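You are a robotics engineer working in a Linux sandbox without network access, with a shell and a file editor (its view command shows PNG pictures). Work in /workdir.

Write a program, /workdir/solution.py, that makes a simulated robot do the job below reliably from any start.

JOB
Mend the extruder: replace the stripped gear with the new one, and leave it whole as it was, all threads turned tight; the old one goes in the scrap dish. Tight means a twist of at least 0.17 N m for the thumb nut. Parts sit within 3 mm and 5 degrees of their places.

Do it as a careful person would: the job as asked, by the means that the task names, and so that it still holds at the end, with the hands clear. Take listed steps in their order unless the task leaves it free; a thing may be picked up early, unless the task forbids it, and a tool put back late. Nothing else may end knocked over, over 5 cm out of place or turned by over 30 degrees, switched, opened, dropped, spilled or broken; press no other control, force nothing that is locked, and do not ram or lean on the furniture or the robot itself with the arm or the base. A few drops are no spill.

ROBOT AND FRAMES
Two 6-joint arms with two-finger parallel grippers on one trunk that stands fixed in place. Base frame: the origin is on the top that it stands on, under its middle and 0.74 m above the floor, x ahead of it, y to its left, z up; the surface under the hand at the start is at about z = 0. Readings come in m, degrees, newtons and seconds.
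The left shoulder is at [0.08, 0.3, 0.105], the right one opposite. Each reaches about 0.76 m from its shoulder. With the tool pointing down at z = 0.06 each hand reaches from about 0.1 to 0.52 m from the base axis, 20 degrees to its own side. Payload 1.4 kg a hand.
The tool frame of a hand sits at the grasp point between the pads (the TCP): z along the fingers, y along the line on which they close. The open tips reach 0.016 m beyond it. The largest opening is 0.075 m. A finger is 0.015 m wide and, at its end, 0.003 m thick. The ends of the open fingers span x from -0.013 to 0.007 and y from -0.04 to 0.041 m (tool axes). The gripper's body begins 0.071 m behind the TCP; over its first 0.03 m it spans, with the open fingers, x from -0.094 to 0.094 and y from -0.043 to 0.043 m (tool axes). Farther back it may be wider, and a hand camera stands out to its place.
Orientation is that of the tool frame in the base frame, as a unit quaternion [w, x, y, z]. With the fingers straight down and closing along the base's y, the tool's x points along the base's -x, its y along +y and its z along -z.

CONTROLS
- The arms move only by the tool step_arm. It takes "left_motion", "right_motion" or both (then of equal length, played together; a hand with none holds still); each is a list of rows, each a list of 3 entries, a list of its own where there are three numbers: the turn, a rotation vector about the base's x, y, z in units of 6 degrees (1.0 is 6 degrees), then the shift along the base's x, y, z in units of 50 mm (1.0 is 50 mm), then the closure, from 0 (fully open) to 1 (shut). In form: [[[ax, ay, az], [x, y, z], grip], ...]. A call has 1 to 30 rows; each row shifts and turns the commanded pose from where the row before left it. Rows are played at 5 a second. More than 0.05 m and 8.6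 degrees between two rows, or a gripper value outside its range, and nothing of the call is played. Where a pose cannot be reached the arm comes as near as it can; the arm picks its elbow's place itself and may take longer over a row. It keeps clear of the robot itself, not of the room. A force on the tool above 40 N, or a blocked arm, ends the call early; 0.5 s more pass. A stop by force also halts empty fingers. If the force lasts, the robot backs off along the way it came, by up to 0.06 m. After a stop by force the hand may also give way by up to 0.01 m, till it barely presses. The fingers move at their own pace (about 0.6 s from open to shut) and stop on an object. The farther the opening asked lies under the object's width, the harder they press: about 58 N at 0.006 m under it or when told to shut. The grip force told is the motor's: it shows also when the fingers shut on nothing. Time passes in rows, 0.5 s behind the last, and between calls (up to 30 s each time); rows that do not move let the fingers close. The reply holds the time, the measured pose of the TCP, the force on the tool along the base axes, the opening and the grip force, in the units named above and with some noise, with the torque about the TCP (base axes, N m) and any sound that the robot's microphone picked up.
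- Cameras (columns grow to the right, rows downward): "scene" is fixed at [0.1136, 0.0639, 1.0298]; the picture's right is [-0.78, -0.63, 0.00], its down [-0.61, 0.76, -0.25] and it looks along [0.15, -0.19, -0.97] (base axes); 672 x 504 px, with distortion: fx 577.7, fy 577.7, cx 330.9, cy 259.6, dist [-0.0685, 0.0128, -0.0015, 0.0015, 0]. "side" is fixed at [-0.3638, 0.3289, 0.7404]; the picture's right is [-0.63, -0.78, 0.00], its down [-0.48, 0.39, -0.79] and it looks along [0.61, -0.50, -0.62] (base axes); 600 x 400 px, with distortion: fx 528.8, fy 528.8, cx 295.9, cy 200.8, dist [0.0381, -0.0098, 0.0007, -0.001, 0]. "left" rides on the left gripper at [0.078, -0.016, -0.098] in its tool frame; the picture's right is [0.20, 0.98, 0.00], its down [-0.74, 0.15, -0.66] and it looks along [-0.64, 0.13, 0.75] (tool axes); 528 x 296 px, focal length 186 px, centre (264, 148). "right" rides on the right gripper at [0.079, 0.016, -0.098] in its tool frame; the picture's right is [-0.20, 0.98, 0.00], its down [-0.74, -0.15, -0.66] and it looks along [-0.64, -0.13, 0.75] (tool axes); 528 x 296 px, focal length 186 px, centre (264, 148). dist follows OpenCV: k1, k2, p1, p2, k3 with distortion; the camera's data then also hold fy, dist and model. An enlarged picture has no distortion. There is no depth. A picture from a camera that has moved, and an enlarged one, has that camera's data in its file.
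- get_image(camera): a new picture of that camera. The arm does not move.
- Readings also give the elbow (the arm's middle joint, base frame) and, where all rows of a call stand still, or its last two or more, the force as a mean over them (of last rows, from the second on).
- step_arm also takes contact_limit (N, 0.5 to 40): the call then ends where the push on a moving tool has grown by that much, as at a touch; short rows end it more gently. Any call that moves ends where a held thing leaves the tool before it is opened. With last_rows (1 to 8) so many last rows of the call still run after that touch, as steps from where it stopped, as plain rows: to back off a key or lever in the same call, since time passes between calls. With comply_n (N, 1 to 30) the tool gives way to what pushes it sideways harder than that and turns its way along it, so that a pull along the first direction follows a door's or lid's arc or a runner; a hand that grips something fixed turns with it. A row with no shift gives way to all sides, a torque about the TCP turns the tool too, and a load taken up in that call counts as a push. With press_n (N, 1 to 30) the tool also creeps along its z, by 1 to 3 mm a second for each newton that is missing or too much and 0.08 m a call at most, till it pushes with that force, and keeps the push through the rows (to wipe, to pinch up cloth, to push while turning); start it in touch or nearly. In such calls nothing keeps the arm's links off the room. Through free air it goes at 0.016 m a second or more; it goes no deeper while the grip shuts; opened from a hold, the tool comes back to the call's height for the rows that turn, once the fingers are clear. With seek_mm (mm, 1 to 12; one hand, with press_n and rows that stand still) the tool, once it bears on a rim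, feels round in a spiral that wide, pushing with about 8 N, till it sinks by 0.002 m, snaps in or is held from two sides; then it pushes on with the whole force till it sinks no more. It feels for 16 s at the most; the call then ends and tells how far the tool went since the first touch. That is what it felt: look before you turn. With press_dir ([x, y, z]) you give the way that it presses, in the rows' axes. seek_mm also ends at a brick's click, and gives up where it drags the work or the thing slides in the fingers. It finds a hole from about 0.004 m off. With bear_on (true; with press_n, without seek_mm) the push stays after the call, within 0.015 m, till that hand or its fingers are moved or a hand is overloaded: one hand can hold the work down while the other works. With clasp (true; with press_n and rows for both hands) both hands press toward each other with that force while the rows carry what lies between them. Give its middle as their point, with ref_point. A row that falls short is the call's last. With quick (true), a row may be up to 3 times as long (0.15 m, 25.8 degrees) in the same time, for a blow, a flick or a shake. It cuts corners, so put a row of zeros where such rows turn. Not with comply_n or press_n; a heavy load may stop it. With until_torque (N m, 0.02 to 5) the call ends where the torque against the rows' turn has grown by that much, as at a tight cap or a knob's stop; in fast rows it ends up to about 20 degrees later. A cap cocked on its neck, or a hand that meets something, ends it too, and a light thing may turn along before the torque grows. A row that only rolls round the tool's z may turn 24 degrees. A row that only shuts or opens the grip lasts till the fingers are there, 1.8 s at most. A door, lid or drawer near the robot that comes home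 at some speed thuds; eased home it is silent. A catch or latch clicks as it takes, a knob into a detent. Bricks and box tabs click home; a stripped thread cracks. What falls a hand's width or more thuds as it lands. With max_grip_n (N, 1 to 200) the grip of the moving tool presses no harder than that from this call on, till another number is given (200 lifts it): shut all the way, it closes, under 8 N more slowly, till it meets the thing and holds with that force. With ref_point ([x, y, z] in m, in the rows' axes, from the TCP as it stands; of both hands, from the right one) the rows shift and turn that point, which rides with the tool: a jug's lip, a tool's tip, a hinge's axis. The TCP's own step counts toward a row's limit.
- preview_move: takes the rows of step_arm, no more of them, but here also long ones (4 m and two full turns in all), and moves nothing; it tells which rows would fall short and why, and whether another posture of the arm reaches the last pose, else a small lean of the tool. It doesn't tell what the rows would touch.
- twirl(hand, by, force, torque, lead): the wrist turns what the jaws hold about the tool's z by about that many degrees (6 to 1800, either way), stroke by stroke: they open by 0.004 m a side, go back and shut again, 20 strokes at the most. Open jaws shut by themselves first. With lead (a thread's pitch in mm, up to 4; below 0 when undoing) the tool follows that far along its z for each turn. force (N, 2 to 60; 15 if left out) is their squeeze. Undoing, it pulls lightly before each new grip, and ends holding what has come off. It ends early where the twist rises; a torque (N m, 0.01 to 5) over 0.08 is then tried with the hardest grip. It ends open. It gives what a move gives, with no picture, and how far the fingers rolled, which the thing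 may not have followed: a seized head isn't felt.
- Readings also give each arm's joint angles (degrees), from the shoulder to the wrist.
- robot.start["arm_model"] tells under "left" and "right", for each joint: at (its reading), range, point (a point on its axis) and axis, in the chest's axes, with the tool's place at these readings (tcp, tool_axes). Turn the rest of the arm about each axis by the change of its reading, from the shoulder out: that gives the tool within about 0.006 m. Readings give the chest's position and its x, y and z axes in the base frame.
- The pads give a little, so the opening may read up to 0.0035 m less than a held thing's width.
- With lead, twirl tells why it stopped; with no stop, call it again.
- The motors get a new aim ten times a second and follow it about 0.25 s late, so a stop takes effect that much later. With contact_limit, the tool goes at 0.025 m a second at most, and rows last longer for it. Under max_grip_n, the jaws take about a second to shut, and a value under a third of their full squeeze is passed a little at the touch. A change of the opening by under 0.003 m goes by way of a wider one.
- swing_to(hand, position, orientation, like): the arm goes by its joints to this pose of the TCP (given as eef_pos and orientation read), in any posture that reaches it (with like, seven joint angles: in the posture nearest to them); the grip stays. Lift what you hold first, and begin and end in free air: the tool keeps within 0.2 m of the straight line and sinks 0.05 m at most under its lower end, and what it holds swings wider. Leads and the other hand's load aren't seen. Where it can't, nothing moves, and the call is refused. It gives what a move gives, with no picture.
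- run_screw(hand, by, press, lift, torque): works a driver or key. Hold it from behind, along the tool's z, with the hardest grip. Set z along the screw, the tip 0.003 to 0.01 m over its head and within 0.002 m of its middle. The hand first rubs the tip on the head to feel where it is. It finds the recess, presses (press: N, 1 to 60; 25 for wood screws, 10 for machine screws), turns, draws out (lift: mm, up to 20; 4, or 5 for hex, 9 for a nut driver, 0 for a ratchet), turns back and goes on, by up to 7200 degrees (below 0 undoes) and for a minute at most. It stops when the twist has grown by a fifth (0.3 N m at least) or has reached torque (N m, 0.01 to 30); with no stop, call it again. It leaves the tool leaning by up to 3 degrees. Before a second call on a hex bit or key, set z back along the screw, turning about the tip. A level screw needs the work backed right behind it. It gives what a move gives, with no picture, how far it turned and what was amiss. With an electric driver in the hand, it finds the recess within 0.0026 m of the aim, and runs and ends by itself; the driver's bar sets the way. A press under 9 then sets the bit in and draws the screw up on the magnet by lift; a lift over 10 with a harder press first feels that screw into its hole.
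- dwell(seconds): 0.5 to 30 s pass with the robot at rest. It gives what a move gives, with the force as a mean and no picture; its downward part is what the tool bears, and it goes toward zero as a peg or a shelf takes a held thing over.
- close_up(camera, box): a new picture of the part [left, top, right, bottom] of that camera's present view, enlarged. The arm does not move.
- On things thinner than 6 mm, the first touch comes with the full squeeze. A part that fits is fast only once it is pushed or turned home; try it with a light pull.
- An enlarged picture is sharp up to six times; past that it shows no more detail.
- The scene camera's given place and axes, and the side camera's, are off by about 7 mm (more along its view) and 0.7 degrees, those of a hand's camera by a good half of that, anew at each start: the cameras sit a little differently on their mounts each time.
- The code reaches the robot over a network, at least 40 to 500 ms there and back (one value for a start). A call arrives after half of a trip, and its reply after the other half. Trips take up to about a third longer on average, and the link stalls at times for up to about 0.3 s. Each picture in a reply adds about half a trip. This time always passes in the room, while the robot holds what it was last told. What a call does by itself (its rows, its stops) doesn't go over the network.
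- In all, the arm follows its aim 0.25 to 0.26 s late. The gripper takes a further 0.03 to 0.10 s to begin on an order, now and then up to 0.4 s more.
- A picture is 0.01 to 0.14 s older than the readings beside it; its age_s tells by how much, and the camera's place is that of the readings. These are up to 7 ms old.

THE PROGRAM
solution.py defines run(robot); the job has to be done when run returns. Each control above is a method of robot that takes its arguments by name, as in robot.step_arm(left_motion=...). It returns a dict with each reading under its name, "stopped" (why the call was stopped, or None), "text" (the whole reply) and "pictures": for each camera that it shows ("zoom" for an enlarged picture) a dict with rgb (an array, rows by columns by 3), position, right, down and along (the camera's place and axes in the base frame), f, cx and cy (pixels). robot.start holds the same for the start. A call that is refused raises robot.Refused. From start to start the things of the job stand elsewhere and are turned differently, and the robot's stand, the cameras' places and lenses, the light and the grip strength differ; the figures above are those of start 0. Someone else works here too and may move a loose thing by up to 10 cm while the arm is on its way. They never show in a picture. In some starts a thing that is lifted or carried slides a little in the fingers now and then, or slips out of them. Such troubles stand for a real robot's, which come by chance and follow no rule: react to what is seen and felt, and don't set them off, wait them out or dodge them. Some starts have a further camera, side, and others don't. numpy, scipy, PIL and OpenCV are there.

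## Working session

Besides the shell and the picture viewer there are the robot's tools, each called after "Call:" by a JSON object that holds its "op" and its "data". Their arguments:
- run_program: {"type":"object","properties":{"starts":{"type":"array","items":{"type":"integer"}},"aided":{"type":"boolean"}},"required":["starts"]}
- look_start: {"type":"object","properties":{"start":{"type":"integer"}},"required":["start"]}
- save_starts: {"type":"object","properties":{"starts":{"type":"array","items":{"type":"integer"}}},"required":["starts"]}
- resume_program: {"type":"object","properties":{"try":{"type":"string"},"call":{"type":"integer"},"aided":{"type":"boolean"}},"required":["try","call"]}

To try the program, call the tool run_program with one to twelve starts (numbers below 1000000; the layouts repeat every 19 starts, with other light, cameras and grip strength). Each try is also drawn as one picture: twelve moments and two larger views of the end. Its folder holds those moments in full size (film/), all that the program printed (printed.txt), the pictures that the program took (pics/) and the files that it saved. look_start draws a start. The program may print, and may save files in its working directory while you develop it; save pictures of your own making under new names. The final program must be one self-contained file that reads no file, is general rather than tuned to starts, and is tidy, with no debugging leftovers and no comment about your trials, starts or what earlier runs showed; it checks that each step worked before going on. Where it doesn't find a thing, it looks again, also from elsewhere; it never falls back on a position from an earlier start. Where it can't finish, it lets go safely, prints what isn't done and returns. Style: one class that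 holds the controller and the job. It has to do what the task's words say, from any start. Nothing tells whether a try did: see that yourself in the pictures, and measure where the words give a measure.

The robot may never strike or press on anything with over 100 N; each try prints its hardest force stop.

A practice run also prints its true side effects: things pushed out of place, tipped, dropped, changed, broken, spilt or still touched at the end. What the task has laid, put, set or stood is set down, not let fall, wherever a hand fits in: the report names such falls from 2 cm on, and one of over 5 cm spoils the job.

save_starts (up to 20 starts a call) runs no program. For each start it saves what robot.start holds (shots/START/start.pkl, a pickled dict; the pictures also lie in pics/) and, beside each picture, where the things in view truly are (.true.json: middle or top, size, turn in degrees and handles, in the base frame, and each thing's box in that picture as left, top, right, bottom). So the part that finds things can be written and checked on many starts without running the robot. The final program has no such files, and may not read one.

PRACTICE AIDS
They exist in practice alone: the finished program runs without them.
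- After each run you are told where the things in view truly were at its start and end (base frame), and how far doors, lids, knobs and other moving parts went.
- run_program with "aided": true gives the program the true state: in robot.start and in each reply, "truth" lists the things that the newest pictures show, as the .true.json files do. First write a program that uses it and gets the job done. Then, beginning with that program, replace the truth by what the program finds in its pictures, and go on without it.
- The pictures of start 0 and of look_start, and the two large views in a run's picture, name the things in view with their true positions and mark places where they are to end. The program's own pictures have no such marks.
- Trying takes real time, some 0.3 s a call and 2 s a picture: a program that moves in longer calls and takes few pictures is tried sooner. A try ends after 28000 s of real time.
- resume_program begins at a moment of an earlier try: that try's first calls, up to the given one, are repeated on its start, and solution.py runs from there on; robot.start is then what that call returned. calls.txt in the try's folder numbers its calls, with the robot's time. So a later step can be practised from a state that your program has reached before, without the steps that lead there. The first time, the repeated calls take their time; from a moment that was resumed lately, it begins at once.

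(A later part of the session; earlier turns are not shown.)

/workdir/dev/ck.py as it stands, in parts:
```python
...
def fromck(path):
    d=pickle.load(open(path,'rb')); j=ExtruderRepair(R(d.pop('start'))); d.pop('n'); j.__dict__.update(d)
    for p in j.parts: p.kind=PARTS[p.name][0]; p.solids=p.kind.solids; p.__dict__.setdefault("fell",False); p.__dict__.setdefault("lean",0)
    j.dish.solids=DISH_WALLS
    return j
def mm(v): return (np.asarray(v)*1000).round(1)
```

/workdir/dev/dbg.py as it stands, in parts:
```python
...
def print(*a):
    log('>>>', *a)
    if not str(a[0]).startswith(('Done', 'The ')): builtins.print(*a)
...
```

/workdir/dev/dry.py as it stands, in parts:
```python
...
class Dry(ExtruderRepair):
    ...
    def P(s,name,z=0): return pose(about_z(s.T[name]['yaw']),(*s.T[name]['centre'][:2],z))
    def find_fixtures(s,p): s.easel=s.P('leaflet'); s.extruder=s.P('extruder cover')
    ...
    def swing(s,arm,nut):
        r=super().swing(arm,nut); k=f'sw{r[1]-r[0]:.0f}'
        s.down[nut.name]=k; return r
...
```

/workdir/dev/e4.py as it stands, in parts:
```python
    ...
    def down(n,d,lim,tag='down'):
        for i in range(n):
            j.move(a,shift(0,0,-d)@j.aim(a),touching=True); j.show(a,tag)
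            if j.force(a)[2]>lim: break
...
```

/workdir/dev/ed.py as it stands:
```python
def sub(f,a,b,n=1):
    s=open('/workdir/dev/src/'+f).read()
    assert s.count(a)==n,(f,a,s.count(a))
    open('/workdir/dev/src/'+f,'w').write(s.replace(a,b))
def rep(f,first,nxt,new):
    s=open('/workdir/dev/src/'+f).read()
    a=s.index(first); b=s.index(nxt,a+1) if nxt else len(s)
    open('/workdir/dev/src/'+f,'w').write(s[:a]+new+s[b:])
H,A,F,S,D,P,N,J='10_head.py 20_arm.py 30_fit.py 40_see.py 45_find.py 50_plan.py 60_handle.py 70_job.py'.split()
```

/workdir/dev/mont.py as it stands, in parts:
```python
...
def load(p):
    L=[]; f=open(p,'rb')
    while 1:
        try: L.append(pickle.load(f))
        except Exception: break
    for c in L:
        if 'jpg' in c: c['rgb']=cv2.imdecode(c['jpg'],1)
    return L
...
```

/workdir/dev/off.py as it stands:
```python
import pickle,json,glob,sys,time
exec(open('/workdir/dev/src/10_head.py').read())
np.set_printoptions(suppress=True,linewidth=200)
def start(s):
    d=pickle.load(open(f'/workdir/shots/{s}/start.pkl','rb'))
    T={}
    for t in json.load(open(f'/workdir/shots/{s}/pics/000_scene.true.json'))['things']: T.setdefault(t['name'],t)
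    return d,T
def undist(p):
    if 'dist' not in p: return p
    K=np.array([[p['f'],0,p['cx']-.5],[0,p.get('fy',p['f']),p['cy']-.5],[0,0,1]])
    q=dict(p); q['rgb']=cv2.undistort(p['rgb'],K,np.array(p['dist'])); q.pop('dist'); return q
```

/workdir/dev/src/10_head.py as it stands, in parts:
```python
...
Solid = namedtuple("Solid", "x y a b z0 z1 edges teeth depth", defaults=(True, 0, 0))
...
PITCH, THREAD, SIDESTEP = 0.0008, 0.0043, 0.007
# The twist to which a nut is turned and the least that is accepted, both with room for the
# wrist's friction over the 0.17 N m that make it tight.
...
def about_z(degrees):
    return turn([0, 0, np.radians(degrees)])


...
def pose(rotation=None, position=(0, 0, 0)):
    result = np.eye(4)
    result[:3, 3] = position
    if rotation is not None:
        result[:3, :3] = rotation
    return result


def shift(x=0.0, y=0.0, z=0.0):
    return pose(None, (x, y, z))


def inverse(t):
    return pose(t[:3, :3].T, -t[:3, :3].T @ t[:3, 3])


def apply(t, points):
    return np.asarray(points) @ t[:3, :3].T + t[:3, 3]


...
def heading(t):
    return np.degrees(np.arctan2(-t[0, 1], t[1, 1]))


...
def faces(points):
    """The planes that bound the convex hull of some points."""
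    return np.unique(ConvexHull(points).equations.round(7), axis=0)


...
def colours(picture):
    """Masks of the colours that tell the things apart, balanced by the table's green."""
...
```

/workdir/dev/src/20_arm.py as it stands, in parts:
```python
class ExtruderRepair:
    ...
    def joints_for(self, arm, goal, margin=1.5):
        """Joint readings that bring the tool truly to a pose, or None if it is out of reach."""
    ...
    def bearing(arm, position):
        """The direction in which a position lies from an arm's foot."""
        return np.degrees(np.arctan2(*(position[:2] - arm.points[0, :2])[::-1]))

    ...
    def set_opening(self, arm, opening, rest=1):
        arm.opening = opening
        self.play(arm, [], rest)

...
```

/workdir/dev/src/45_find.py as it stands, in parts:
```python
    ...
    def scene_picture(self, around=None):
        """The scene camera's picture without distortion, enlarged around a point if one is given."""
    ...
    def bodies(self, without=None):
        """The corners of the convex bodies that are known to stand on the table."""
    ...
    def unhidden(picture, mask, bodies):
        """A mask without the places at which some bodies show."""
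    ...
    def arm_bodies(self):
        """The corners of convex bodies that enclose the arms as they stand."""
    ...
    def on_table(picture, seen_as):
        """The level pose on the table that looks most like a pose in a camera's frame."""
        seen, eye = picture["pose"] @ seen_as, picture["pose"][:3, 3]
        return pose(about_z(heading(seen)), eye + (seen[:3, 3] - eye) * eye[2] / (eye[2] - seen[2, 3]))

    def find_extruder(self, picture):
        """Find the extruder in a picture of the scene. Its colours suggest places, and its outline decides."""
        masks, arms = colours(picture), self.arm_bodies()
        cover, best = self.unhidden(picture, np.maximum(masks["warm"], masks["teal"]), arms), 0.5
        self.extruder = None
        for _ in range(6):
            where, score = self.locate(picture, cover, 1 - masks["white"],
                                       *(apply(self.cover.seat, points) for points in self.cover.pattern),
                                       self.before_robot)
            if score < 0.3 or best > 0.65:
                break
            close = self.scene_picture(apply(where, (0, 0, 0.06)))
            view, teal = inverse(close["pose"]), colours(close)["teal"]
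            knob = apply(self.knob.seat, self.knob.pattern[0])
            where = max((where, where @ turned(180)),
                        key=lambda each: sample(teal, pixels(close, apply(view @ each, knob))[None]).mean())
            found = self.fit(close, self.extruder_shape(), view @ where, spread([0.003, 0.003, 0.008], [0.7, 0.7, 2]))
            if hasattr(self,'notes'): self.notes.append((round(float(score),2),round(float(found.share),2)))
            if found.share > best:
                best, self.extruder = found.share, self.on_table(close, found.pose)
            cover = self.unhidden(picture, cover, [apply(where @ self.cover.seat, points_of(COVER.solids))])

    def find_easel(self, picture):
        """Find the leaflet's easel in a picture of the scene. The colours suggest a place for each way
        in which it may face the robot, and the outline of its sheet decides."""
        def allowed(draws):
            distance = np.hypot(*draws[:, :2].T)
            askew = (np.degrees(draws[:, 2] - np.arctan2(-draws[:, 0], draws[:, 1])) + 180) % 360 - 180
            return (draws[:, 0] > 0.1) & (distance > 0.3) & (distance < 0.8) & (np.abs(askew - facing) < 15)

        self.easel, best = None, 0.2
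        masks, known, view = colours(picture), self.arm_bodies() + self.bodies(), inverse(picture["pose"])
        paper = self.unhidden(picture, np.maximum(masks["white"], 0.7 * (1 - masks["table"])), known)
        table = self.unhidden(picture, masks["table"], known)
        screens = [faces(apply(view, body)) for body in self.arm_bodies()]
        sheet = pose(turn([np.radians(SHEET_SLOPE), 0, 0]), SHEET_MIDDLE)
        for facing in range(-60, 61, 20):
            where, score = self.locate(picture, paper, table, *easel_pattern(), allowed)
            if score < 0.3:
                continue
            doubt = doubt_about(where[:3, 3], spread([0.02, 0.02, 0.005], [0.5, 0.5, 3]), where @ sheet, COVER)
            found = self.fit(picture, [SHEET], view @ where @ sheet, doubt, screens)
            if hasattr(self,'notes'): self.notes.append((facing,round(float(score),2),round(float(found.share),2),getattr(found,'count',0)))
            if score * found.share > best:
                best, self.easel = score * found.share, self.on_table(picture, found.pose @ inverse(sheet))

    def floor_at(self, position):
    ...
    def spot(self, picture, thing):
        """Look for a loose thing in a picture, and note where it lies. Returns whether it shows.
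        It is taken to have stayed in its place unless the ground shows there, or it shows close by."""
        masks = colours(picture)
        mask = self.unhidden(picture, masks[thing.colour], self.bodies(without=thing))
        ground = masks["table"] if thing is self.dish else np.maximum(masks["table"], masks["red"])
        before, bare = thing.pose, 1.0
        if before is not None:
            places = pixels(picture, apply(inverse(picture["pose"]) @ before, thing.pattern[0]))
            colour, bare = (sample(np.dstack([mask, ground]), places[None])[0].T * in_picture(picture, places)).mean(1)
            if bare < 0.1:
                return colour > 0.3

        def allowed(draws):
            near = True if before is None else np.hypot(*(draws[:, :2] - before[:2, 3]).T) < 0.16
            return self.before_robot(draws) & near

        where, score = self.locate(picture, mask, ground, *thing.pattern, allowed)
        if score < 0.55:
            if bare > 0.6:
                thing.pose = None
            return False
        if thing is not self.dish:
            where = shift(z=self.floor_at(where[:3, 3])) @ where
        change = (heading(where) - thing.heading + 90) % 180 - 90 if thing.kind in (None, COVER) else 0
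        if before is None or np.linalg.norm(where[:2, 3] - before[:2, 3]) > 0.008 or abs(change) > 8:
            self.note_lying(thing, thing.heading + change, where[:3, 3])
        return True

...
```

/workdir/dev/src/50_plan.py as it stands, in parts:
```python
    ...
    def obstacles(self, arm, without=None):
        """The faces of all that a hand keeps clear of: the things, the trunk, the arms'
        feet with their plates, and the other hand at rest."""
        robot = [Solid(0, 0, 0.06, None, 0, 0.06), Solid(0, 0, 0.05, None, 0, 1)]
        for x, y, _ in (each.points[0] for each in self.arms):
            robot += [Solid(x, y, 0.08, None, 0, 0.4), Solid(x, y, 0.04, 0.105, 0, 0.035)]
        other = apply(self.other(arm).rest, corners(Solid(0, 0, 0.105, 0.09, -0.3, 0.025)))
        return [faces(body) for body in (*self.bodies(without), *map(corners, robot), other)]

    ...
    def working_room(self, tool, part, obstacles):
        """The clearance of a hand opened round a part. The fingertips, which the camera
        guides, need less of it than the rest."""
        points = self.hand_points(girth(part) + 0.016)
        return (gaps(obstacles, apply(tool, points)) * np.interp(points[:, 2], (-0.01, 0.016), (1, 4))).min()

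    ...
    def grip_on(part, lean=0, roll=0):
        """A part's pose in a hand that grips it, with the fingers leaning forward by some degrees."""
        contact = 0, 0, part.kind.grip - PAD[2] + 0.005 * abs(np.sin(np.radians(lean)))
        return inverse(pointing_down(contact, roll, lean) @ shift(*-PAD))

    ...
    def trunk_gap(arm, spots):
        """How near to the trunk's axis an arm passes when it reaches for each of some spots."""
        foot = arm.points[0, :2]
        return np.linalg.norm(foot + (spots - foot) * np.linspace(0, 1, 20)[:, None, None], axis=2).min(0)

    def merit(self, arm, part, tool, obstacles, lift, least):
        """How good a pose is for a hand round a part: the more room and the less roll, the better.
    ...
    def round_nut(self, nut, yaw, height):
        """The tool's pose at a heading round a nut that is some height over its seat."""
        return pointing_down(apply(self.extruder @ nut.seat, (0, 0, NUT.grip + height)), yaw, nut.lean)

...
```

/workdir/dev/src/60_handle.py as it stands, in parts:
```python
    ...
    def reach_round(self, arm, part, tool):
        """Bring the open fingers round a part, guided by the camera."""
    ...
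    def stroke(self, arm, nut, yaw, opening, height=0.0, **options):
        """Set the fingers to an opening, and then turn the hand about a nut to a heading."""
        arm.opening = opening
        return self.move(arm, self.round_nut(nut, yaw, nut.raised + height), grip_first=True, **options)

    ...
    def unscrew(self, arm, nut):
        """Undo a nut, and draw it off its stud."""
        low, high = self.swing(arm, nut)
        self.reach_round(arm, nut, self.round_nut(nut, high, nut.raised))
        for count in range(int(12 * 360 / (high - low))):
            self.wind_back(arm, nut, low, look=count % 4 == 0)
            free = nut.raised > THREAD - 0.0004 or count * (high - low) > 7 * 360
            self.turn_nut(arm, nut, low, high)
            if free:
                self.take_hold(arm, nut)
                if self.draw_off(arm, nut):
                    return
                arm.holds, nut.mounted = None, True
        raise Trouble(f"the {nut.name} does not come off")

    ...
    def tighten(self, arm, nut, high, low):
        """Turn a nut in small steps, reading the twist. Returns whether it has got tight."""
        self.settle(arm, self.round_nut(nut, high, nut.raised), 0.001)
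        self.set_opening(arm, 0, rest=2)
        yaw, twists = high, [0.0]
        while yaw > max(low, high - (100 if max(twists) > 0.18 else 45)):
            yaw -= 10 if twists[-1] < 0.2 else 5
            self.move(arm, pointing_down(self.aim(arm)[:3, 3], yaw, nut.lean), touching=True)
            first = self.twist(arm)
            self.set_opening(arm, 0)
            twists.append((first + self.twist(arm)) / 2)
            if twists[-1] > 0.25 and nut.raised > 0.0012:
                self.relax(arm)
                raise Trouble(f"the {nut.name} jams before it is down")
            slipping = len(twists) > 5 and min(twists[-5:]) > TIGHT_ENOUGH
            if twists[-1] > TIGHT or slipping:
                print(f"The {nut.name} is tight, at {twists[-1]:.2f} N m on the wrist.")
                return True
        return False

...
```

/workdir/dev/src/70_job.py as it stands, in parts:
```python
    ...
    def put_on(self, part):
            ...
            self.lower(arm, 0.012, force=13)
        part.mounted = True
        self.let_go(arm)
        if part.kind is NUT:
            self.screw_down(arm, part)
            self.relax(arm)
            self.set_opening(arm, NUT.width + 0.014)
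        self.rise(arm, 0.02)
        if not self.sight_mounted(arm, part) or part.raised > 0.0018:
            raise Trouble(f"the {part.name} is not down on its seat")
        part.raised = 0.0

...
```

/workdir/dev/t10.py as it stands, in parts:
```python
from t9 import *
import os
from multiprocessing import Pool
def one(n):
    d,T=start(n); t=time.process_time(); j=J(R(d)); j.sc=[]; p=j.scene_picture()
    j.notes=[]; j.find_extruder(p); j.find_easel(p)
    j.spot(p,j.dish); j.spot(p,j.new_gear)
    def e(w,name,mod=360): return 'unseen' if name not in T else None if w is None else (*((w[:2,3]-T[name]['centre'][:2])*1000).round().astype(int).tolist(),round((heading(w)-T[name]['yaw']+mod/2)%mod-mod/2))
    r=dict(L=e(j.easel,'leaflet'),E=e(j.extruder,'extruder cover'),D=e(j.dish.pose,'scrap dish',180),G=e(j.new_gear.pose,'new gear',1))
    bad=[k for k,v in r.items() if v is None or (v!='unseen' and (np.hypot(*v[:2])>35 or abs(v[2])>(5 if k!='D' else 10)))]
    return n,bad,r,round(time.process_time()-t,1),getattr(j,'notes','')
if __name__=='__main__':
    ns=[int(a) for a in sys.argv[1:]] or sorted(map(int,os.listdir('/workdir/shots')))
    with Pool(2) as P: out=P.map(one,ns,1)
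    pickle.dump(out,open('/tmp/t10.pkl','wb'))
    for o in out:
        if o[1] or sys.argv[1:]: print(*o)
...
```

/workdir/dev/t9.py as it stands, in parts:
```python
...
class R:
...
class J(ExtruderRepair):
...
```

```bash
cd /workdir/dev && cat t9.py dry.py | head -220; cat dbg.py full.py
```

```text
from off import *
src=''.join(open(f).read() for f in sorted(glob.glob('src/[2-8]*.py'))); exec(src)
class R:
    def __init__(s,d): s.start=d
    def close_up(s,camera,box):
        p=undist(s.start['pictures'][camera]); k=672/(box[2]-box[0]); q=dict(p)
        q['rgb']=cv2.resize(p['rgb'][box[1]:box[3],box[0]:box[2]],None,fx=k,fy=k,interpolation=cv2.INTER_CUBIC); q['f']=p['f']*k; q['cx']=(p['cx']-box[0])*k; q['cy']=(p['cy']-box[1])*k
        return {'pictures':{'zoom':q}}
class J(ExtruderRepair):
    def locate(s,*a):
        r=super().locate(*a); s.sc.append(round(float(r[1]),2)); return r
if __name__=='__main__':
  for n in range(19):
    d,T=start(n); t=time.time(); j=J(R(d)); j.sc=[]; p=j.scene_picture(); j.find_fixtures(p)
    ok=j.extruder is not None and j.measure_extruder()
    j.spot(p,j.dish); j.spot(p,j.new_gear)
    def e(w,name,mod=360): return None if w is None else (*((w[:2,3]-T[name]['centre'][:2])*1000).round().astype(int).tolist(),round((heading(w)-T[name]['yaw']+mod/2)%mod-mod/2))
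    print(n,j.sc,ok,'L',e(j.easel,'leaflet'),'E',e(j.extruder,'extruder cover'),'D',e(j.dish.pose,'scrap dish',180),'G',e(j.new_gear.pose,'new gear',1),round(time.time()-t,1))
from t9 import *
import traceback,os
class Refused(Exception): pass
class Dry(ExtruderRepair):
    def __init__(s,n):
        d,T=start(n); r=R(d); r.Refused=Refused; super().__init__(r); s.T=T; s.rows=0; s.calls=0; s.minroom=[]; s.notes=[]; s.down={}
    def P(s,name,z=0): return pose(about_z(s.T[name]['yaw']),(*s.T[name]['centre'][:2],z))
    def find_fixtures(s,p): s.easel=s.P('leaflet'); s.extruder=s.P('extruder cover')
    def measure_extruder(s): return True
    def spot(s,p,t):
        if t.pose is None: t.pose=s.P(t.name); t.heading=heading(t.pose)
        return True
    def look_round(s):
        c=cv2.dilate(s.bare,np.ones((1,1)));  s.bare=s.fakebare()
    def fakebare(s):
        m=np.zeros_like(s.bare); q=pixels(s.overview,apply(inverse(s.overview["pose"]),[(0.0,-.45,0),(.5,-.45,0),(.5,.45,0),(0,.45,0)])); cv2.fillConvexPoly(m,q.astype(np.int32),1); m[0]=m[-1]=0; m[:,0]=m[:,-1]=0; return m
    def hand_picture(s,*a): return None
    def find_fingertips(s,a): return True
    def sight_extruder(s,arm,without=None):
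        arm.errors[3]=np.radians(float(os.environ.get('J4',0))); arm.errors[5]=np.radians(float(os.environ.get('J6',0)))
        pl=pixels(arm.lens,apply(inverse(s.camera(arm))@s.extruder,points_of(FRAME)))
        v=in_picture(arm.lens,pl).mean()
        if v<0.7: s.notes.append(f'view{v:.2f}')
    def sight_lying(s,*a): pass
    def sight_held(s,*a): pass
    def sight_mounted(s,arm,part): return True
    def width(s,arm):
        if s.extruder is None: return arm.opening
        for p in s.parts:
            w=s.tool(arm)@p.in_hand if arm.holds is p else s.where(p)
            if w is not None and np.linalg.norm(apply(w,(0,0,p.kind.grip))-s.tool(arm)[:3,3])<0.007: return max(arm.opening,p.kind.width-0.001)
        return arm.opening
    def push(s,arm):
        p=arm.holds
        if not p: return 0
        w=s.aim(arm)@p.in_hand; z=s.floor_at(w[:3,3])
        if np.linalg.norm((inverse(s.extruder@p.seat)@w)[:2,3])<0.005: z=p.seat[2,3]+(THREAD if p.kind is NUT else 0)
        return max(0,z-w[2,3])*2300
    def held_height(s,arm,part): return max(super().held_height(arm,part),(THREAD if part.kind is NUT else 0))
    def twist(s,arm):
        return 0.5 if any(p.mounted and p.raised<1e-4 and np.linalg.norm(s.where(p)[:2,3]-s.tool(arm)[:2,3])<0.01 for p in s.nuts) else 0
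    def play(s,arm,steps,rest=0,**o):
        arm.resting=False; s.calls+=1; s.rows+=len(steps)+rest+3
        now=s.chain(arm,arm.aim)[0]; q=arm.aim
        for st in steps:
            assert np.linalg.norm(st[:3])<0.05*(3 if o.get('quick') else 1) and np.linalg.norm(st[3:])<(0.45 if o.get('quick') else 0.15),st
            now=pose(turn(st[3:])@now[:3,:3],now[:3,3]+st[:3])
            for _ in range(6):
                a,J=s.chain(arm,q); q=q+np.linalg.solve(J.T@J+1e-7*np.eye(6),J.T@difference(now,a))
            cam=(now@arm.mount)[:2,3]; dd=np.linalg.norm(cam-arm.points[0,:2])
            if dd<0.1: s.notes.append(f'cam{dd:.3f}')
        arm.angles=q
        return False
    def go_round(s,arm,goal):
        f=s.follow; obs=s.obstacles(arm)
        def g(arm,way,**k):
            st=[a+(b-a)*k for a,b in zip([arm.aim,*way],way) for k in np.linspace(0,1,12)[1:]]
            s.minroom.append(min(s.clearance(arm,s.tool_at(arm,q),obs) for q in st)); return f(arm,way,**k)
        s.follow=g
        try: super().go_round(arm,goal)
        finally: del s.follow
    def set_down(s,arm,tool):
        p=arm.holds; super().set_down(arm,tool); s.notes.append(f"{arm.name[0]}:{p.name.split()[0]}@{(p.pose[:2,3]*100).round().astype(int).tolist()}")
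    def swing(s,arm,nut):
        r=super().swing(arm,nut); k=f'sw{r[1]-r[0]:.0f}'
        s.down[nut.name]=k; return r
    def back_off(s,p): raise SystemError('trouble')
out=[]
def print(*a):
    t=' '.join(map(str,a))
    if not t.startswith(('Done','The ')): out.append(t)
import builtins,t9; t9.print=print
for n in (map(int,sys.argv[1:]) if sys.argv[1:] else range(19)):
    j=Dry(n); t=time.time(); out.clear()
    try: j.run()
    except SystemError: pass
    except Exception: traceback.print_exc()
    builtins.print(n,out,f'{j.rows/5:.0f}s calls{j.calls} cpu{time.time()-t:.0f} room{min(j.minroom)*1000:.0f}',list(j.down.values()),[p.lean for p in j.parts],' '.join(dict.fromkeys(j.notes)),flush=True)


import pickle, time, os, traceback
import builtins
LOGF = open('log.txt', 'w', buffering=1)
def log(*a): builtins.print(*a, file=LOGF)
def print(*a):
    log('>>>', *a)
    if not str(a[0]).startswith(('Done', 'The ')): builtins.print(*a)
np.set_printoptions(suppress=True, linewidth=200, legacy='1.25')
def mm(v): return (np.asarray(v) * 1000).round(1)
class Spy:
    def __init__(s, robot, job, start=None):
        s._r = robot; s._j = job; s.start = start or robot.start; s.Refused = robot.Refused; s.n = 0; s.true = {}; s.t = 0
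    def __getattr__(s, name):
        def f(**k):
            s.n += 1
            r = getattr(s._r, name)(**k)
            s.t = r.get('time', s.t)
            tr = r.get('truth')
            if isinstance(tr, dict): tr = tr.get('things')
            seen = {}
            for t in tr or []:
                key = t['name'] + '#' * seen.get(t['name'], 0); seen[t['name']] = seen.get(t['name'], 0) + 1
                c = np.array(t.get('centre', (0, 0, 0)))
                if t['name'] == 'thumb nut':
                    old = [v for k2, v in s.true.items() if k2.startswith('thumb nut')]
                    if any(np.linalg.norm(v - c) < 0.0008 for v in old): continue
                if key not in s.true or np.linalg.norm(s.true[key] - c) > 0.0008:
                    log(f'      TRUE {key}', mm(c), {k2: v for k2, v in t.items() if k2 in ('yaw', 'tilt', 'tipped')}); s.true[key] = c
            return r
        return f
class Dev(ExtruderRepair):
    def __init__(s, robot, ck=None):
        s.pics = open('log.pkl', 'wb'); s.np = 0; s.depth = 0; s.last = None
        d = pickle.load(open(ck, 'rb')) if ck else None
        super().__init__(Spy(robot, s, d.pop('start') if ck else None))
        if ck:
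            s.robot.n = d.pop('n'); s.__dict__.update(d)
            for p in s.parts: p.kind = PARTS[p.name][0]; p.solids = p.kind.solids; p.__dict__.setdefault("fell", False); p.__dict__.setdefault("lean", 0)
            s.dish.solids = DISH_WALLS
    def say(s, *a): log(f'#{s.robot.n} {s.robot.t:.0f}s' + ' ' * s.depth, *a)
    def keep(s, picture, tag, **k):
        c = {q: v for q, v in picture.items() if q not in ('rgb', 'truth')} | k | {'tag': f'#{s.robot.n} {tag}', 'jpg': cv2.imencode('.jpg', picture['rgb'], [1, 95])[1]}
        pickle.dump(c, s.pics); s.pics.flush(); s.np += 1; return s.np - 1
    def play(s, arm, steps, rest=0, **o):
        try: return super().play(arm, steps, rest, **o)
        finally:
            l = s.state; h = arm.name; T = s.tool(arm)
            ex = {k: v for k, v in l.items() if not (k.startswith(('left_', 'right_', 'chest', 'left joints', 'right joints')) or k in ('text', 'time', 'pictures', 'stopped', 'truth'))}
            s.say(f"  . {h[0]}{len(steps)}", mm(T[:3, 3]), f"y{heading(T):.0f} t{tilt(T):.1f}", 'F', l.get(h + '_mean force', l[h + '_wrist_force']), 'Tz', l[h + '_ft_torque'][2], 'w', l[h + '_width'], round(l[h + '_finger_force']), l['stopped'] or '', ex or '')
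    def fit(s, picture, solids, seen_as, doubt, screens=()):
        t = time.process_time(); f = super().fit(picture, solids, seen_as, doubt, screens)
        P = getattr(f, 'pose', seen_as); e = s.visible_edges(picture, solids, P, screens)[0]
        i = s.keep(picture, f"n{len(solids)} sh{f.share:.2f}", fit=([tuple(x) for x in solids], seen_as, doubt, screens), fitted=P, edges=e)
        st = pose_step(inverse(seen_as) @ P)
        s.say(f'  fit[{i}] n{len(solids)} sh{f.share:.2f} e{len(e)}', mm(st[:3]), np.degrees(st[3:]).round(1), f'{time.process_time() - t:.1f}s')
        return f
    def locate(s, picture, *a):
        w, sc = super().locate(picture, *a)
        if picture is not s.last: s.last = picture; s.lasti = s.keep(picture, 'locate')
        s.say(f'  locate[{s.lasti}] {sc:.2f}', None if w is None else (mm(w[:2, 3]), round(heading(w)))); return w, sc
    def hand_picture(s, *a):
        s.hp = super().hand_picture(*a); return s.hp
    def find_fingertips(s, arm):
        ok = super().find_fingertips(arm); i = s.keep(s.hp, 'tips')
        s.say(f'tips[{i}]', arm.name, ok, mm((arm.mount - arm.nominal_mount)[:3, 3])); return ok
    def sight_held(s, arm):
        super().sight_held(arm); T = arm.holds.in_hand
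        s.say('  held', mm(T[:3, 3]), 'axis', np.degrees(T[:2, 2]).round(1), 'at', mm((s.tool(arm) @ T)[:3, 3]))
    def attempt(s, step, *parts):
        s.ckpt(f'{s.robot.n}'); return super().attempt(step, *parts)
    def ckpt(s, name):
        log('CKPT', name)
        def plain(p): return p
        keep = [(p, p.kind, p.solids) for p in (*s.parts, s.dish)]
        for p, _, _ in keep: p.kind = p.solids = None
        pickle.dump({k: v for k, v in s.__dict__.items() if k not in ('robot', 'pics', 'np', 'depth', 'last', 'hp')} | {'n': s.robot.n, 'start': dict(s.robot.start)}, open(f'ck_{name}.pkl', 'wb'))
        for p, k, so in keep: p.kind, p.solids = k, so
def _wrap(name):
    f = getattr(ExtruderRepair, name)
    def g(s, *a, **k):
        s.say(name, *[getattr(x, 'name', None) or (mm(x[:3, 3]) if isinstance(x, np.ndarray) and x.shape == (4, 4) else round(x, 4) if isinstance(x, float) else '') for x in a]); s.depth += 1
        try: r = f(s, *a, **k)
        finally: s.depth -= 1
        if r is not None and not isinstance(r, SimpleNamespace): s.say(' ', name, '->', round(r, 4) if isinstance(r, float) else r, *[f'raised {x.raised * 1000:.1f}' for x in a if hasattr(x, 'raised')])
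        return r
    setattr(Dev, name, g)
for _n in 'calibrate reach_round take_hold let_go pick_up set_down park fetch draw_off unscrew screw_down tighten line_up held_height lead_on lower sight_mounted find look_round swing go_round stand_up sight_fallen back_off take_off scrap put_on'.split():
    if hasattr(ExtruderRepair, _n): _wrap(_n)
def run(robot):
    try: Dev(robot).run()
    except Exception:
        log(traceback.format_exc()); builtins.print(traceback.format_exc()[-600:])
```

View /workdir/shots/17/pics/000_scene.png

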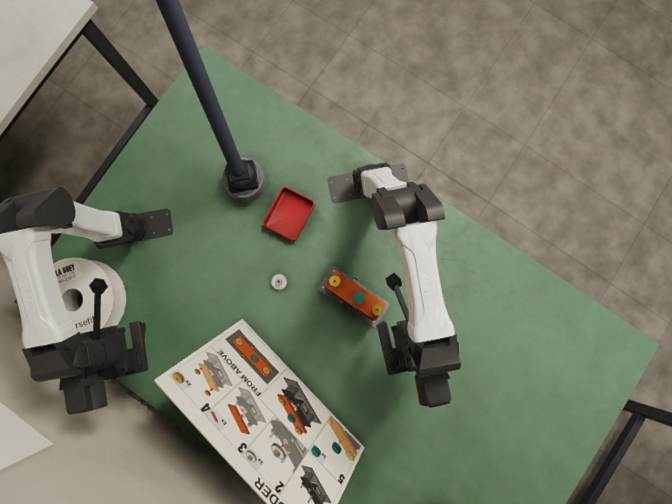

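```bash
cd /workdir/dev && cat > t11.py <<'EOF'
from t9 import *
n=int(sys.argv[1]); d,T=start(n); j=J(R(d)); j.sc=[]; p=j.scene_picture()
m=colours(p); cov=np.maximum(m['warm'],m['teal']); u=j.unhidden(p,np.ones_like(cov),j.arm_bodies())
im=p['rgb'].copy(); im[u<.5]//=2
im2=np.dstack([m['warm'],m['white'],m['teal']])*255
cv2.imwrite('/tmp/a.png',np.hstack([im,im2.astype(np.uint8)])[...,::-1])
j.notes=[]; j.find_extruder(p); print(j.notes,j.extruder,T['extruder cover'])
EOF
OMP_NUM_THREADS=1 python3 t11.py 17
```

```text
[(0.56, 0.43), (0.34, 0.56)] [[-0.84207433  0.53936149  0.          0.42116277]
 [-0.53936149 -0.84207433 -0.         -0.05380946]
 [-0.          0.          1.          0.        ]
 [ 0.          0.          0.          1.        ]] {'name': 'extruder cover', 'centre': [0.329, 0.209, 0.087], 'size': [0.136, 0.044, 0.01], 'yaw': -135.0, 'tilt': 0, 'foot_top_z': [0.082, 0.092], 'box': [325, 270, 387, 321]}
```

View /tmp/a.png

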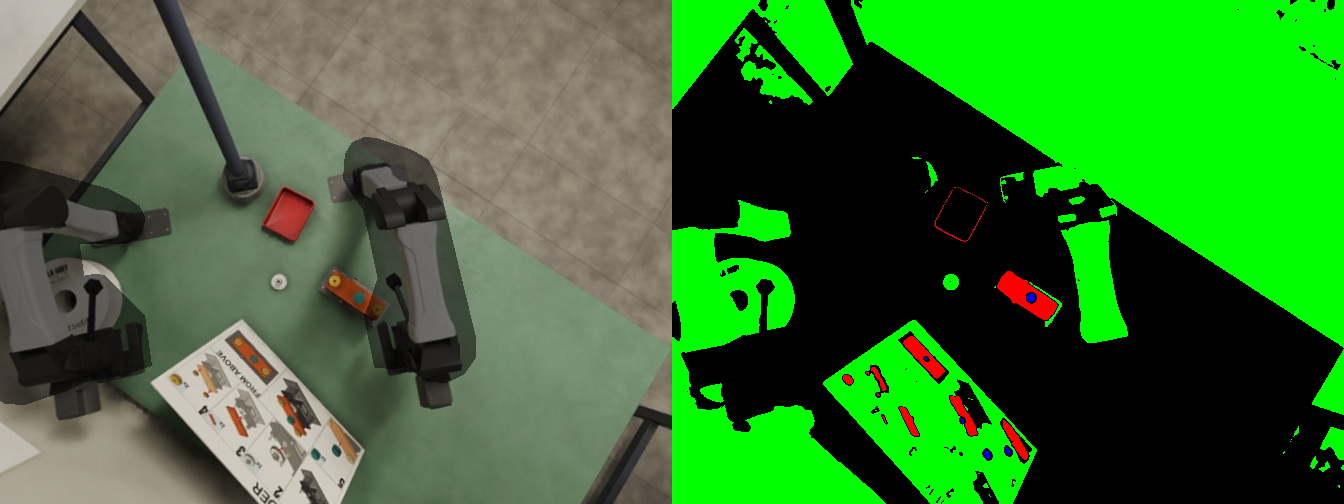

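```bash
cd /workdir/dev && python3 - <<'EOF'
from ed import *
sub(D,'''        masks, arms = colours(picture), self.arm_bodies()
        cover, best = self.unhidden(picture, np.maximum(masks["warm"], masks["teal"]), arms), 0.5
        self.extruder = None
''','''        masks = colours(picture)
        cover = np.maximum(masks["warm"], masks["teal"])
        self.extruder, best = None, 0.68
''')
sub(D,"if score < 0.3 or best > 0.65:","if score < 0.3 or best > 0.8:")
sub(D,"self.easel, best = None, 0.2","self.easel, best = None, 0.8")
sub(D,'''            if score * found.share > best:
                best, self.easel = score * found.share, self.on_table(picture, found.pose @ inverse(sheet))
''','''            if found.share > best:
                best, self.easel = found.share, self.on_table(picture, found.pose @ inverse(sheet))
''')
sub(D,'''        for facing in range(-60, 61, 20):
            where, score''','''        for facing in (0, 20, -20, 40, -40, 60, -60):
            if best > 0.95:
                break
            where, score''')
EOF
OMP_NUM_THREADS=1 timeout 570 python3 t10.py
```

```text
208 ['L'] {'L': (27, -26, 0), 'E': (21, -15, -1), 'D': (19, -22, 0), 'G': (20, -18, 0)} 1.8 [(0.7, 0.89), (0, 0.91, 0.97, 1092)]
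251 ['L'] {'L': (33, -13, -1), 'E': (26, -7, -1), 'D': (23, -8, -1), 'G': (27, -8, 0)} 1.9 [(0.76, 0.93), (0, 0.88, 1.0, 884)]
79 mean cpu 2.4
```

```bash
cd /workdir/dev && python3 - <<'EOF'
import pickle,numpy as np
out=pickle.load(open('/tmp/t10.pkl','rb'))
e=[];f=[];l=[];lf=[]
for n,bad,r,t,notes in out:
    E=[x for x in notes if len(x)==2]; L=[x for x in notes if len(x)==4]
    b=max(E,key=lambda x:x[1]); e.append((b[1],n,b[0],len(E))); f+=[(x[1],n) for x in E if x is not b]
    b=max(L,key=lambda x:x[2]); l.append((b[2],n,b[1],b[3])); lf+=[(x[2],n) for x in L if x is not b]
print(sorted(e)[:8]); print(sorted(f)[::-1][:8]); print(sorted(l)[:8]); print(sorted(lf)[::-1][:12])
EOF
```

```text
[(0.79, 226, 0.86, 2), (0.79, 240, 0.8, 2), (0.8, 232, 0.69, 1), (0.81, 17, 0.75, 1), (0.85, 11, 0.73, 1), (0.86, 3, 0.79, 1), (0.86, 116, 0.73, 1), (0.86, 248, 0.73, 1)]
[(0.55, 240), (0.5, 226)]
[(0.9, 1, 0.69, 342), (0.92, 229, 0.73, 467), (0.93, 214, 0.6, 899), (0.94, 12, 0.72, 722), (0.95, 205, 0.88, 503), (0.96, 116, 0.61, 728), (0.96, 237, 0.86, 761), (0.97, 8, 0.95, 938)]
[(0.95, 209), (0.94, 205), (0.94, 12), (0.94, 12), (0.94, 9), (0.93, 214), (0.93, 214), (0.92, 229), (0.92, 205), (0.92, 205), (0.9, 1), (0.9, 1)]
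```

```bash
cd /workdir/dev && sed -i "/hasattr(self,'notes')/d" src/45_find.py && python3 - <<'EOF'
from ed import *
s=open('dry.py').read()
s=s.replace('''    def find_fixtures(s,p): s.easel=s.P('leaflet'); s.extruder=s.P('extruder cover')
    def measure_extruder(s): return True
''','''    def find_easel(s,p): s.easel=s.P('leaflet')
    def find_extruder(s,p): s.extruder=s.P('extruder cover')
''')
open('dry.py','w').write(s)
sub(H,'''# The twist to which''','''# How far over its seat a part may seem to be, by the camera, and still count as down.
SEATED = 0.0026
# The twist to which''')
sub(N,"nut.raised > 0.0012:","nut.raised > SEATED:")
sub(J,"part.raised > 0.0018:","part.raised > SEATED:")
sub(N,'''        """Undo a nut, and draw it off its stud."""
        low, high = self.swing(arm, nut)
        self.reach_round(arm, nut, self.round_nut(nut, high, nut.raised))
''','''        """Break a nut loose with the hardest grip, undo it, and draw it off its stud."""
        low, high = self.swing(arm, nut)
        self.reach_round(arm, nut, self.round_nut(nut, high - 30, nut.raised))
        self.set_opening(arm, 0, rest=2)
        self.stroke(arm, nut, high, 0, roll=0.07, touching=True)
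''')
EOF
cat ck.py; ls /workdir/runs/021_start143; grep -n "Trouble\|TRUE feed" /workdir/runs/021_start143/log.txt | head -30; grep -n "left\b" -A3 /dev/null; python3 - <<'EOF'
import pickle,numpy as np
d=pickle.load(open('/workdir/shots/0/start.pkl','rb'))
m=d['arm_model']['left']
for k in ('at','range','point','axis','tcp'): print(k,m[k])
EOF
```

```text
from t9 import *
import __main__
def fromck(path):
    d=pickle.load(open(path,'rb')); j=ExtruderRepair(R(d.pop('start'))); d.pop('n'); j.__dict__.update(d)
    for p in j.parts: p.kind=PARTS[p.name][0]; p.solids=p.kind.solids; p.__dict__.setdefault("fell",False); p.__dict__.setdefault("lean",0)
    j.dish.solids=DISH_WALLS
    return j
def mm(v): return (np.asarray(v)*1000).round(1)
calls.txt
ck_0.pkl
ck_100.pkl
ck_13.pkl
ck_159.pkl
ck_186.pkl
ck_249.pkl
ck_312.pkl
ck_367.pkl
ck_40.pkl
ck_448.pkl
ck_534.pkl
film
film.png
log.pkl
log.txt
pics
printed.txt
solution.py
7:      TRUE feed knob [235.  39. 103.] {'yaw': -90.0, 'tilt': 0}
56:      TRUE feed knob [235.  39. 107.] {'yaw': -90.0, 'tilt': 0}
58:      TRUE feed knob [235.  39. 111.] {'yaw': -90.0, 'tilt': 0}
60:      TRUE feed knob [236.  38. 117.] {'yaw': -90.0, 'tilt': 0}
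62:      TRUE feed knob [235.  39. 122.] {'yaw': -90.0, 'tilt': 0}
71:      TRUE feed knob [ 85. 117.  31.] {'yaw': -60.0, 'tilt': 0}
75:      TRUE feed knob [ 84. 115.  16.] {'yaw': -60.0, 'tilt': 0}
78:      TRUE feed knob [ 84. 114.  14.] {'yaw': -60.0, 'tilt': 0}
80:      TRUE feed knob [ 84. 114.  12.] {'yaw': -60.0, 'tilt': 0}
82:      TRUE feed knob [ 84. 115.  10.] {'yaw': -60.0, 'tilt': 0}
84:      TRUE feed knob [ 84. 115.   9.] {'yaw': -60.0, 'tilt': 0}
983:      TRUE feed knob [ 86. 174.   9.] {'yaw': -59.0, 'tilt': 0}
986:>>> Trouble: the feed knob is not where it was.
995:>>> Trouble: no hand gets at the feed knob.
1003:>>> Trouble: no hand gets at the feed knob.
1011:>>> Trouble: no hand gets at the feed knob.
1019:>>> Trouble: no hand gets at the feed knob.
1027:>>> Trouble: no hand gets at the feed knob.
1035:>>> Trouble: no hand gets at the feed knob.
1043:>>> Trouble: no hand gets at the feed knob.
at [0.29, 24.86, 0.0, 72.96, 81.71, 89.47, 0.73]
range [[-148.0, 173.0], [-88.0, 118.0], [0.0, 0.0], [2.0, 175.0], [-88.0, 88.0], [2.0, 178.0], [-118.0, 118.0]]
point [[0.06, 0.3, -0.0409], [0.08, 0.2999, 0.0], [0.08, 0.2999, 0.0], [0.191, 0.2993, 0.2396], [0.4419, 0.298, 0.2657], [0.482, 0.2978, 0.192], [0.4428, 0.2977, 0.1564]]
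axis [[0.0, 0.0, -1.0], [0.0051, 1.0, 0.0], [0.0, 0.0, 0.0], [0.0051, 1.0, 0.0], [0.0051, 1.0, 0.0], [1.0, -0.0051, 0.0083], [-0.0082, 0.0093, 0.9999]]
tcp [0.3998, 0.2962, 0.0251]
```

```bash
cd /workdir/dev && cat > t12.py <<'EOF'
from ck import *
j=fromck('/workdir/runs/021_start143/ck_534.pkl'); k=j.knob
print(mm(j.extruder[:3,3]),heading(j.extruder),mm(k.pose[:3,3]), mm(j.dish.pose[:3,3]))
k.pose=pose(about_z(k.heading),k.pose[:3,3]+(0.002,0.059,0))
for arm in j.arms:
  obs=j.obstacles(arm,k)
  print(arm.name,'gap',j.trunk_gap(arm,k.pose[:2,3]))
  for lean in (0,15,-15,30,-30,40):
    row=[]
    for r in range(0,360,20):
        tool=k.pose@inverse(j.grip_on(k,lean,r))
        roll=(heading(tool)-j.bearing(arm,tool[:3,3])+180)%360-180
        q=j.joints_for(arm,tool,3); q2=j.joints_for(arm,shift(z=.02)@tool,3)
        row.append((round(roll),'ok' if q is not None and q2 is not None else '--',round(j.working_room(tool,k,obs)*1000)))
    print(lean,[f'{a}:{c}' for a,b,c in sorted(row) if b=='ok'])
EOF
python3 t12.py; sed -n 975,996p /workdir/runs/021_start143/log.txt; ls /workdir/runs/021_start143/film
```

```text
[229.7  35.3   0. ] -89.97336261616493 [ 79.5 119.7  -0. ] [ 241.9 -266.     0. ]
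left gap [0.19643805]
0 ['-119:-35', '-99:-28', '-79:-29', '-59:-22', '-39:-30', '-19:-54', '1:-50', '21:-54', '41:-28', '61:-29', '81:-28', '101:-30', '121:-38']
15 ['-100:-28', '-80:-28', '-60:-23', '-40:-31', '-20:-67', '1:-76', '21:-64', '41:-28', '62:-28', '82:-28', '102:-35', '122:-34']
-15 ['-139:-60', '-118:-33', '-98:-28', '-78:-29', '-58:-21', '-39:-24', '-19:-29', '1:-22', '20:-28', '40:-22', '60:-30', '80:-28', '100:-32', '120:-34', '140:-61']
30 ['-82:-29', '-61:-31', '-41:-35', '-20:-67', '1:-76', '22:-64', '42:-36', '63:-31', '83:-29', '103:-34']
-30 ['-158:-71', '-138:-55', '-117:-33', '-97:-29', '-77:-34', '-57:-28', '-38:-36', '-19:-30', '1:7', '20:-10', '39:-29', '59:-34', '78:-28', '98:-28', '119:-34', '139:-55', '160:-73']
40 ['-62:-34', '-41:-46', '-20:-71', '1:-76', '22:-68', '43:-44', '63:-32', '84:-29']
right gap [0.07352423]
0 ['-107:-29', '-87:-28', '-67:-30', '73:-35', '93:-28', '113:-29']
15 ['-107:-28', '-87:-28', '-67:-35', '-47:-34', '-27:-51', '-7:-37', '13:-30', '34:-38', '54:-51', '74:-35', '94:-28']
-15 ['-106:-30', '-86:-28', '93:-28', '113:-29']
30 ['-87:-29', '-67:-34', '-47:-33', '-27:-30', '-7:-13', '14:-6', '34:-14', '54:-32', '74:-33']
-30 ['-106:-34', '93:-29', '113:-34']
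40 ['-87:-29', '-67:-33', '-47:-26', '-27:-15', '-7:-15', '14:8', '34:-8', '54:-27', '74:-33']
>>> Done: put on the second thumb nut.
CKPT 534
#534 986s put_on feed knob
#534 986s  fetch feed knob 
#534 986s   look_round
#535 986s   pick_up left feed knob [ 79.5 119.7  18. ]
#535 986s    reach_round left feed knob [ 79.5 119.7  18. ]
#535 986s     go_round left [ 79.5 119.7  48. ]
      TRUE feed knob [ 86. 174.   9.] {'yaw': -59.0, 'tilt': 0}
#536 1002s        . l24 [ 80.5 121.8  50.2] y-29 t1.0 F [0.18, 0.15, 0.9] Tz -0.04 w 0.0411 0  
#537 1002s       fit[142] n2 sh0.00 e240 [ 0.  -0.2  0. ] [-0.  -0.   0.6] 0.5s
>>> Trouble: the feed knob is not where it was.
#537 1002s back_off feed knob
#538 1003s    . l1 [ 80.6 121.9  50. ] y-29 t1.0 F [0.19, 0.39, 0.61] Tz -0.06 w 0.0411 0  
#539 1004s    . l0 [ 79.9 122.   49.6] y-29 t1.0 F [-0.16, 0.51, 0.57] Tz -0.03 w 0.0534 0  
#540 1006s    . l2 [ 80.1 120.5  57.1] y-29 t1.1 F [0.53, 0.25, -0.94] Tz 0.0 w 0.0534 0  
#540 1006s put_on feed knob
#540 1006s  fetch feed knob 
#540 1006s   find feed knob
#541 1006s      locate[143] 0.93 (array([ 82.3, 179.6]), -72)
>>> Trouble: no hand gets at the feed knob.
#541 1006s back_off feed knob
00_0s.png
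01_41s.png
02_79s.png
03_110s.png
04_164s.png
05_243s.png
06_343s.png
07_487s.png
08_681s.png
09_798s.png
10_936s.png
11_1057s.png
```

```bash
cd /workdir/dev && cat v.sh mont.py; python3 - <<'EOF'
from mont import *
import cv2
im=cv2.imread('/workdir/runs/021_start143/film/11_1057s.png'); print(im.shape)
a=cv2.imread('/workdir/shots/0/pics/000_side.png'); print(a.shape)
EOF
./v.sh 021_start143 143 144 900
```

```text
#!/bin/bash
# v.sh RUN from to [width]
sed -n "$2,$3p" /workdir/runs/$1/log.txt | sed "s/{'yaw': //; s/'tilt': /t/; s/}//; s/\([0-9]\.[0-9]\)[0-9],/\1,/g; s/ [0-9]*s / /; s/, /,/g" | tr -s ' ' | cut -c1-${4:-120}
import sys,pickle,cv2,numpy as np
def mont(ims,path,cols=3,w=660,labels=None):
    out=[]
    for i,im in enumerate(ims):
        h=int(w*296/528)
        k=min(w/im.shape[1],h/im.shape[0]); a=cv2.resize(im,None,fx=k,fy=k,interpolation=cv2.INTER_AREA if k<1 else cv2.INTER_LINEAR)
        c=np.zeros((h,w,3),np.uint8); c[:a.shape[0],:a.shape[1]]=a[:h,:w]
        if labels: cv2.putText(c,str(labels[i]),(4,16),0,0.55,(0,255,255),2)
        out.append(c)
    while len(out)%cols: out.append(out[0]*0)
    cv2.imwrite(path,np.vstack([np.hstack(out[i:i+cols]) for i in range(0,len(out),cols)]))
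def load(p):
    L=[]; f=open(p,'rb')
    while 1:
        try: L.append(pickle.load(f))
        except Exception: break
    for c in L:
        if 'jpg' in c: c['rgb']=cv2.imdecode(c['jpg'],1)
    return L
if __name__=='__main__':
    L=load(sys.argv[1])
    idx=eval(sys.argv[2]) if len(sys.argv)>2 else range(len(L))
    idx=[i for i in idx if i<len(L)]
    cols=int(sys.argv[3]) if len(sys.argv)>3 else 3
    def dr(c):
        im=cv2.resize(c['rgb'][:,:,::-1],None,fx=2,fy=2,interpolation=cv2.INTER_CUBIC)
        for u in c.get('edges',[]): cv2.circle(im,(int(u[0]*2+1),int(u[1]*2+1)),1,(255,0,255),-1)
        return im
    mont([dr(L[i]) for i in idx],'/tmp/m1.png',cols,min(900,1800//cols),[f"{i} {L[i]['tag']}" for i in idx])
(400, 640, 3)
(400, 600, 3)
#73 . l14 [229.3 91.4 115.8] y35 t0.9 F [1.0,1.0,1.9] Tz -0.07 w 0.0238 32 
#74 . l13 [228.9 91. 116.6] y-131 t0.2 F [0.6,-0.5,1.2] Tz 0.02 w 0.0367 0 
```

View /workdir/runs/021_start143/film/11_1057s.png

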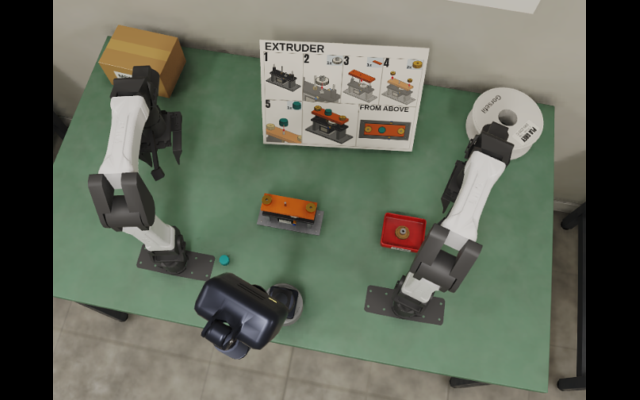

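```bash
cd /workdir/dev && python3 - <<'EOF'
from ed import *
sub(P,'''        return [faces(body) for body in (*self.bodies(without), *map(corners, robot), other)]''',
'''        own = [apply(shift(*arm.errors[6:8]), body) for body in (*map(corners, robot), other)]
        return [faces(body) for body in (*self.bodies(without), *own)]''')
sub(P,"Solid(x, y, 0.04, 0.105, 0, 0.035)","Solid(x, y, 0.038, 0.102, 0, 0.025)")
EOF
cat > t13.py <<'EOF'
from ck import *
from multiprocessing import Pool
j=fromck('/workdir/runs/021_start143/ck_534.pkl'); k=j.knob
print([mm(a.errors[6:8]) for a in j.arms], np.degrees(j.arms[0].errors[:6]).round(1))
for a in j.arms: a.errors[:]=0
j.extruder=shift(1,0,0)@j.extruder; j.easel=None; j.dish.pose=shift(1,1,0)
def cell(xy):
    k.pose=shift(*xy); best=(-1,' ')
    for arm in j.arms:
        obs=j.obstacles(arm,k)
        for lean in (0,15,-15,30,-30,42):
            for r in range(0,360,10):
                tool=k.pose@inverse(j.grip_on(k,lean,r))
                m=j.merit(arm,k,tool,obs,0.02,0.0)
                if m>-np.inf:
                    room=j.working_room(tool,k,obs)
                    best=max(best,(room,arm.name[0]))
                    if room>0.012: return best
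    return best
xs=np.arange(0.2,-0.061,-0.02); ys=np.arange(0.46,-0.01,-0.02)
with Pool(2) as P: out=P.map(cell,[(x,y) for x in xs for y in ys])
out=np.array(out,object).reshape(len(xs),len(ys),2)
print('     ',' '.join(f'{y*100:3.0f}' for y in ys))
for x,row in zip(xs,out): print(f'{x*100:4.0f} ',' '.join('  .' if a<0 else f'{min(a*1000,12):2.0f}{b}' for a,b in row))
EOF
OMP_NUM_THREADS=1 timeout 570 python3 t13.py
```

```text
[array([-14.8,  11.1]), array([-0.6,  2.8])] [-0.3  0.6 -0.4 -2.1 -1.5  3.9]
       46  44  42  40  38  36  34  32  30  28  26  24  22  20  18  16  14  12  10   8   6   4   2  -0
  20  12l 12l 12l 12l 12l 12l 12l 12l 12l 12l 12l 12l 12l 12l 12l 12l 12l 12l 12l 12l 12l 12l 12l 12l
  18  12l 12l 12l 12l 12l 12l 12l  8l  5l  8l 12l 12l 12l 12l 12l 12l 12l 12l 12l 12l 12l 12l 12l 12l
  16  12l 12l 12l 12l 12l  2l   .   .   .   .   .  2l 12l 12l 12l 12l 12l 12l 12l 12l 12l 12l 12l 12l
  14  12l 12l 12l 12l   .   .   .   .   .   .   .   .   . 12l 12l 12l 12l 12l 12l 12l 12l 12l 12l 12l
  12  12l 12l 12l  2l   .   .   .   .   .   .   .   .   .  8r 12l 12l 12l 12l 12l 12l 12l 12l 12l 12l
  10  12l 12l 12l   .   .   .   .   .   .   .   .   .   .   . 12l 12l 12l 12l 12l 12l 12l 12l 12l 12l
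   8  12l 12l  8l   .   .   .   .   .   .   .   .   .   .   .  6l 12l 12l 12l 12l 12l 12l 11l  4l  0r
   6  12l 12l  5l   .   .   .   .   .   .   .   .   .   .   .  1l 12l 12l 12l 12l 12l  6l   .   .   .
   4  12l 12l  8l   .   .   .   .   .   .   .   .   .   .   .   . 12l 12l 12l 12l  4l   .   .   .   .
   2  12l 12l 12l   .   .   .   .   .   .   .   .   .   .   .  3l 12l 12l 12l 11l   .   .   .   .   .
   0  12l 12l 12l  2l   .   .   .   .   .   .   .   .   .  2l 12l 12l 12l 12l 12l  0l   .   .   .   .
  -2  12l 12l 12l 12l   .   .   .   .   .   .   .   .   . 12l 12l 12l 12l 12l 12l  4l   .   .   .   .
  -4  12l 12l 12l 12l 12l  2l   .   .   .   .   .  2l 12l 12l 12l 12l 12l 12l 12l 11l   .   .   .   .
  -6  12l 12l 12l 12l 12l 12l  9l  5l  1l  6l 12l 12l 12l 12l 12l 12l 12l 12l 12l 12l  6l   .   .   .
```

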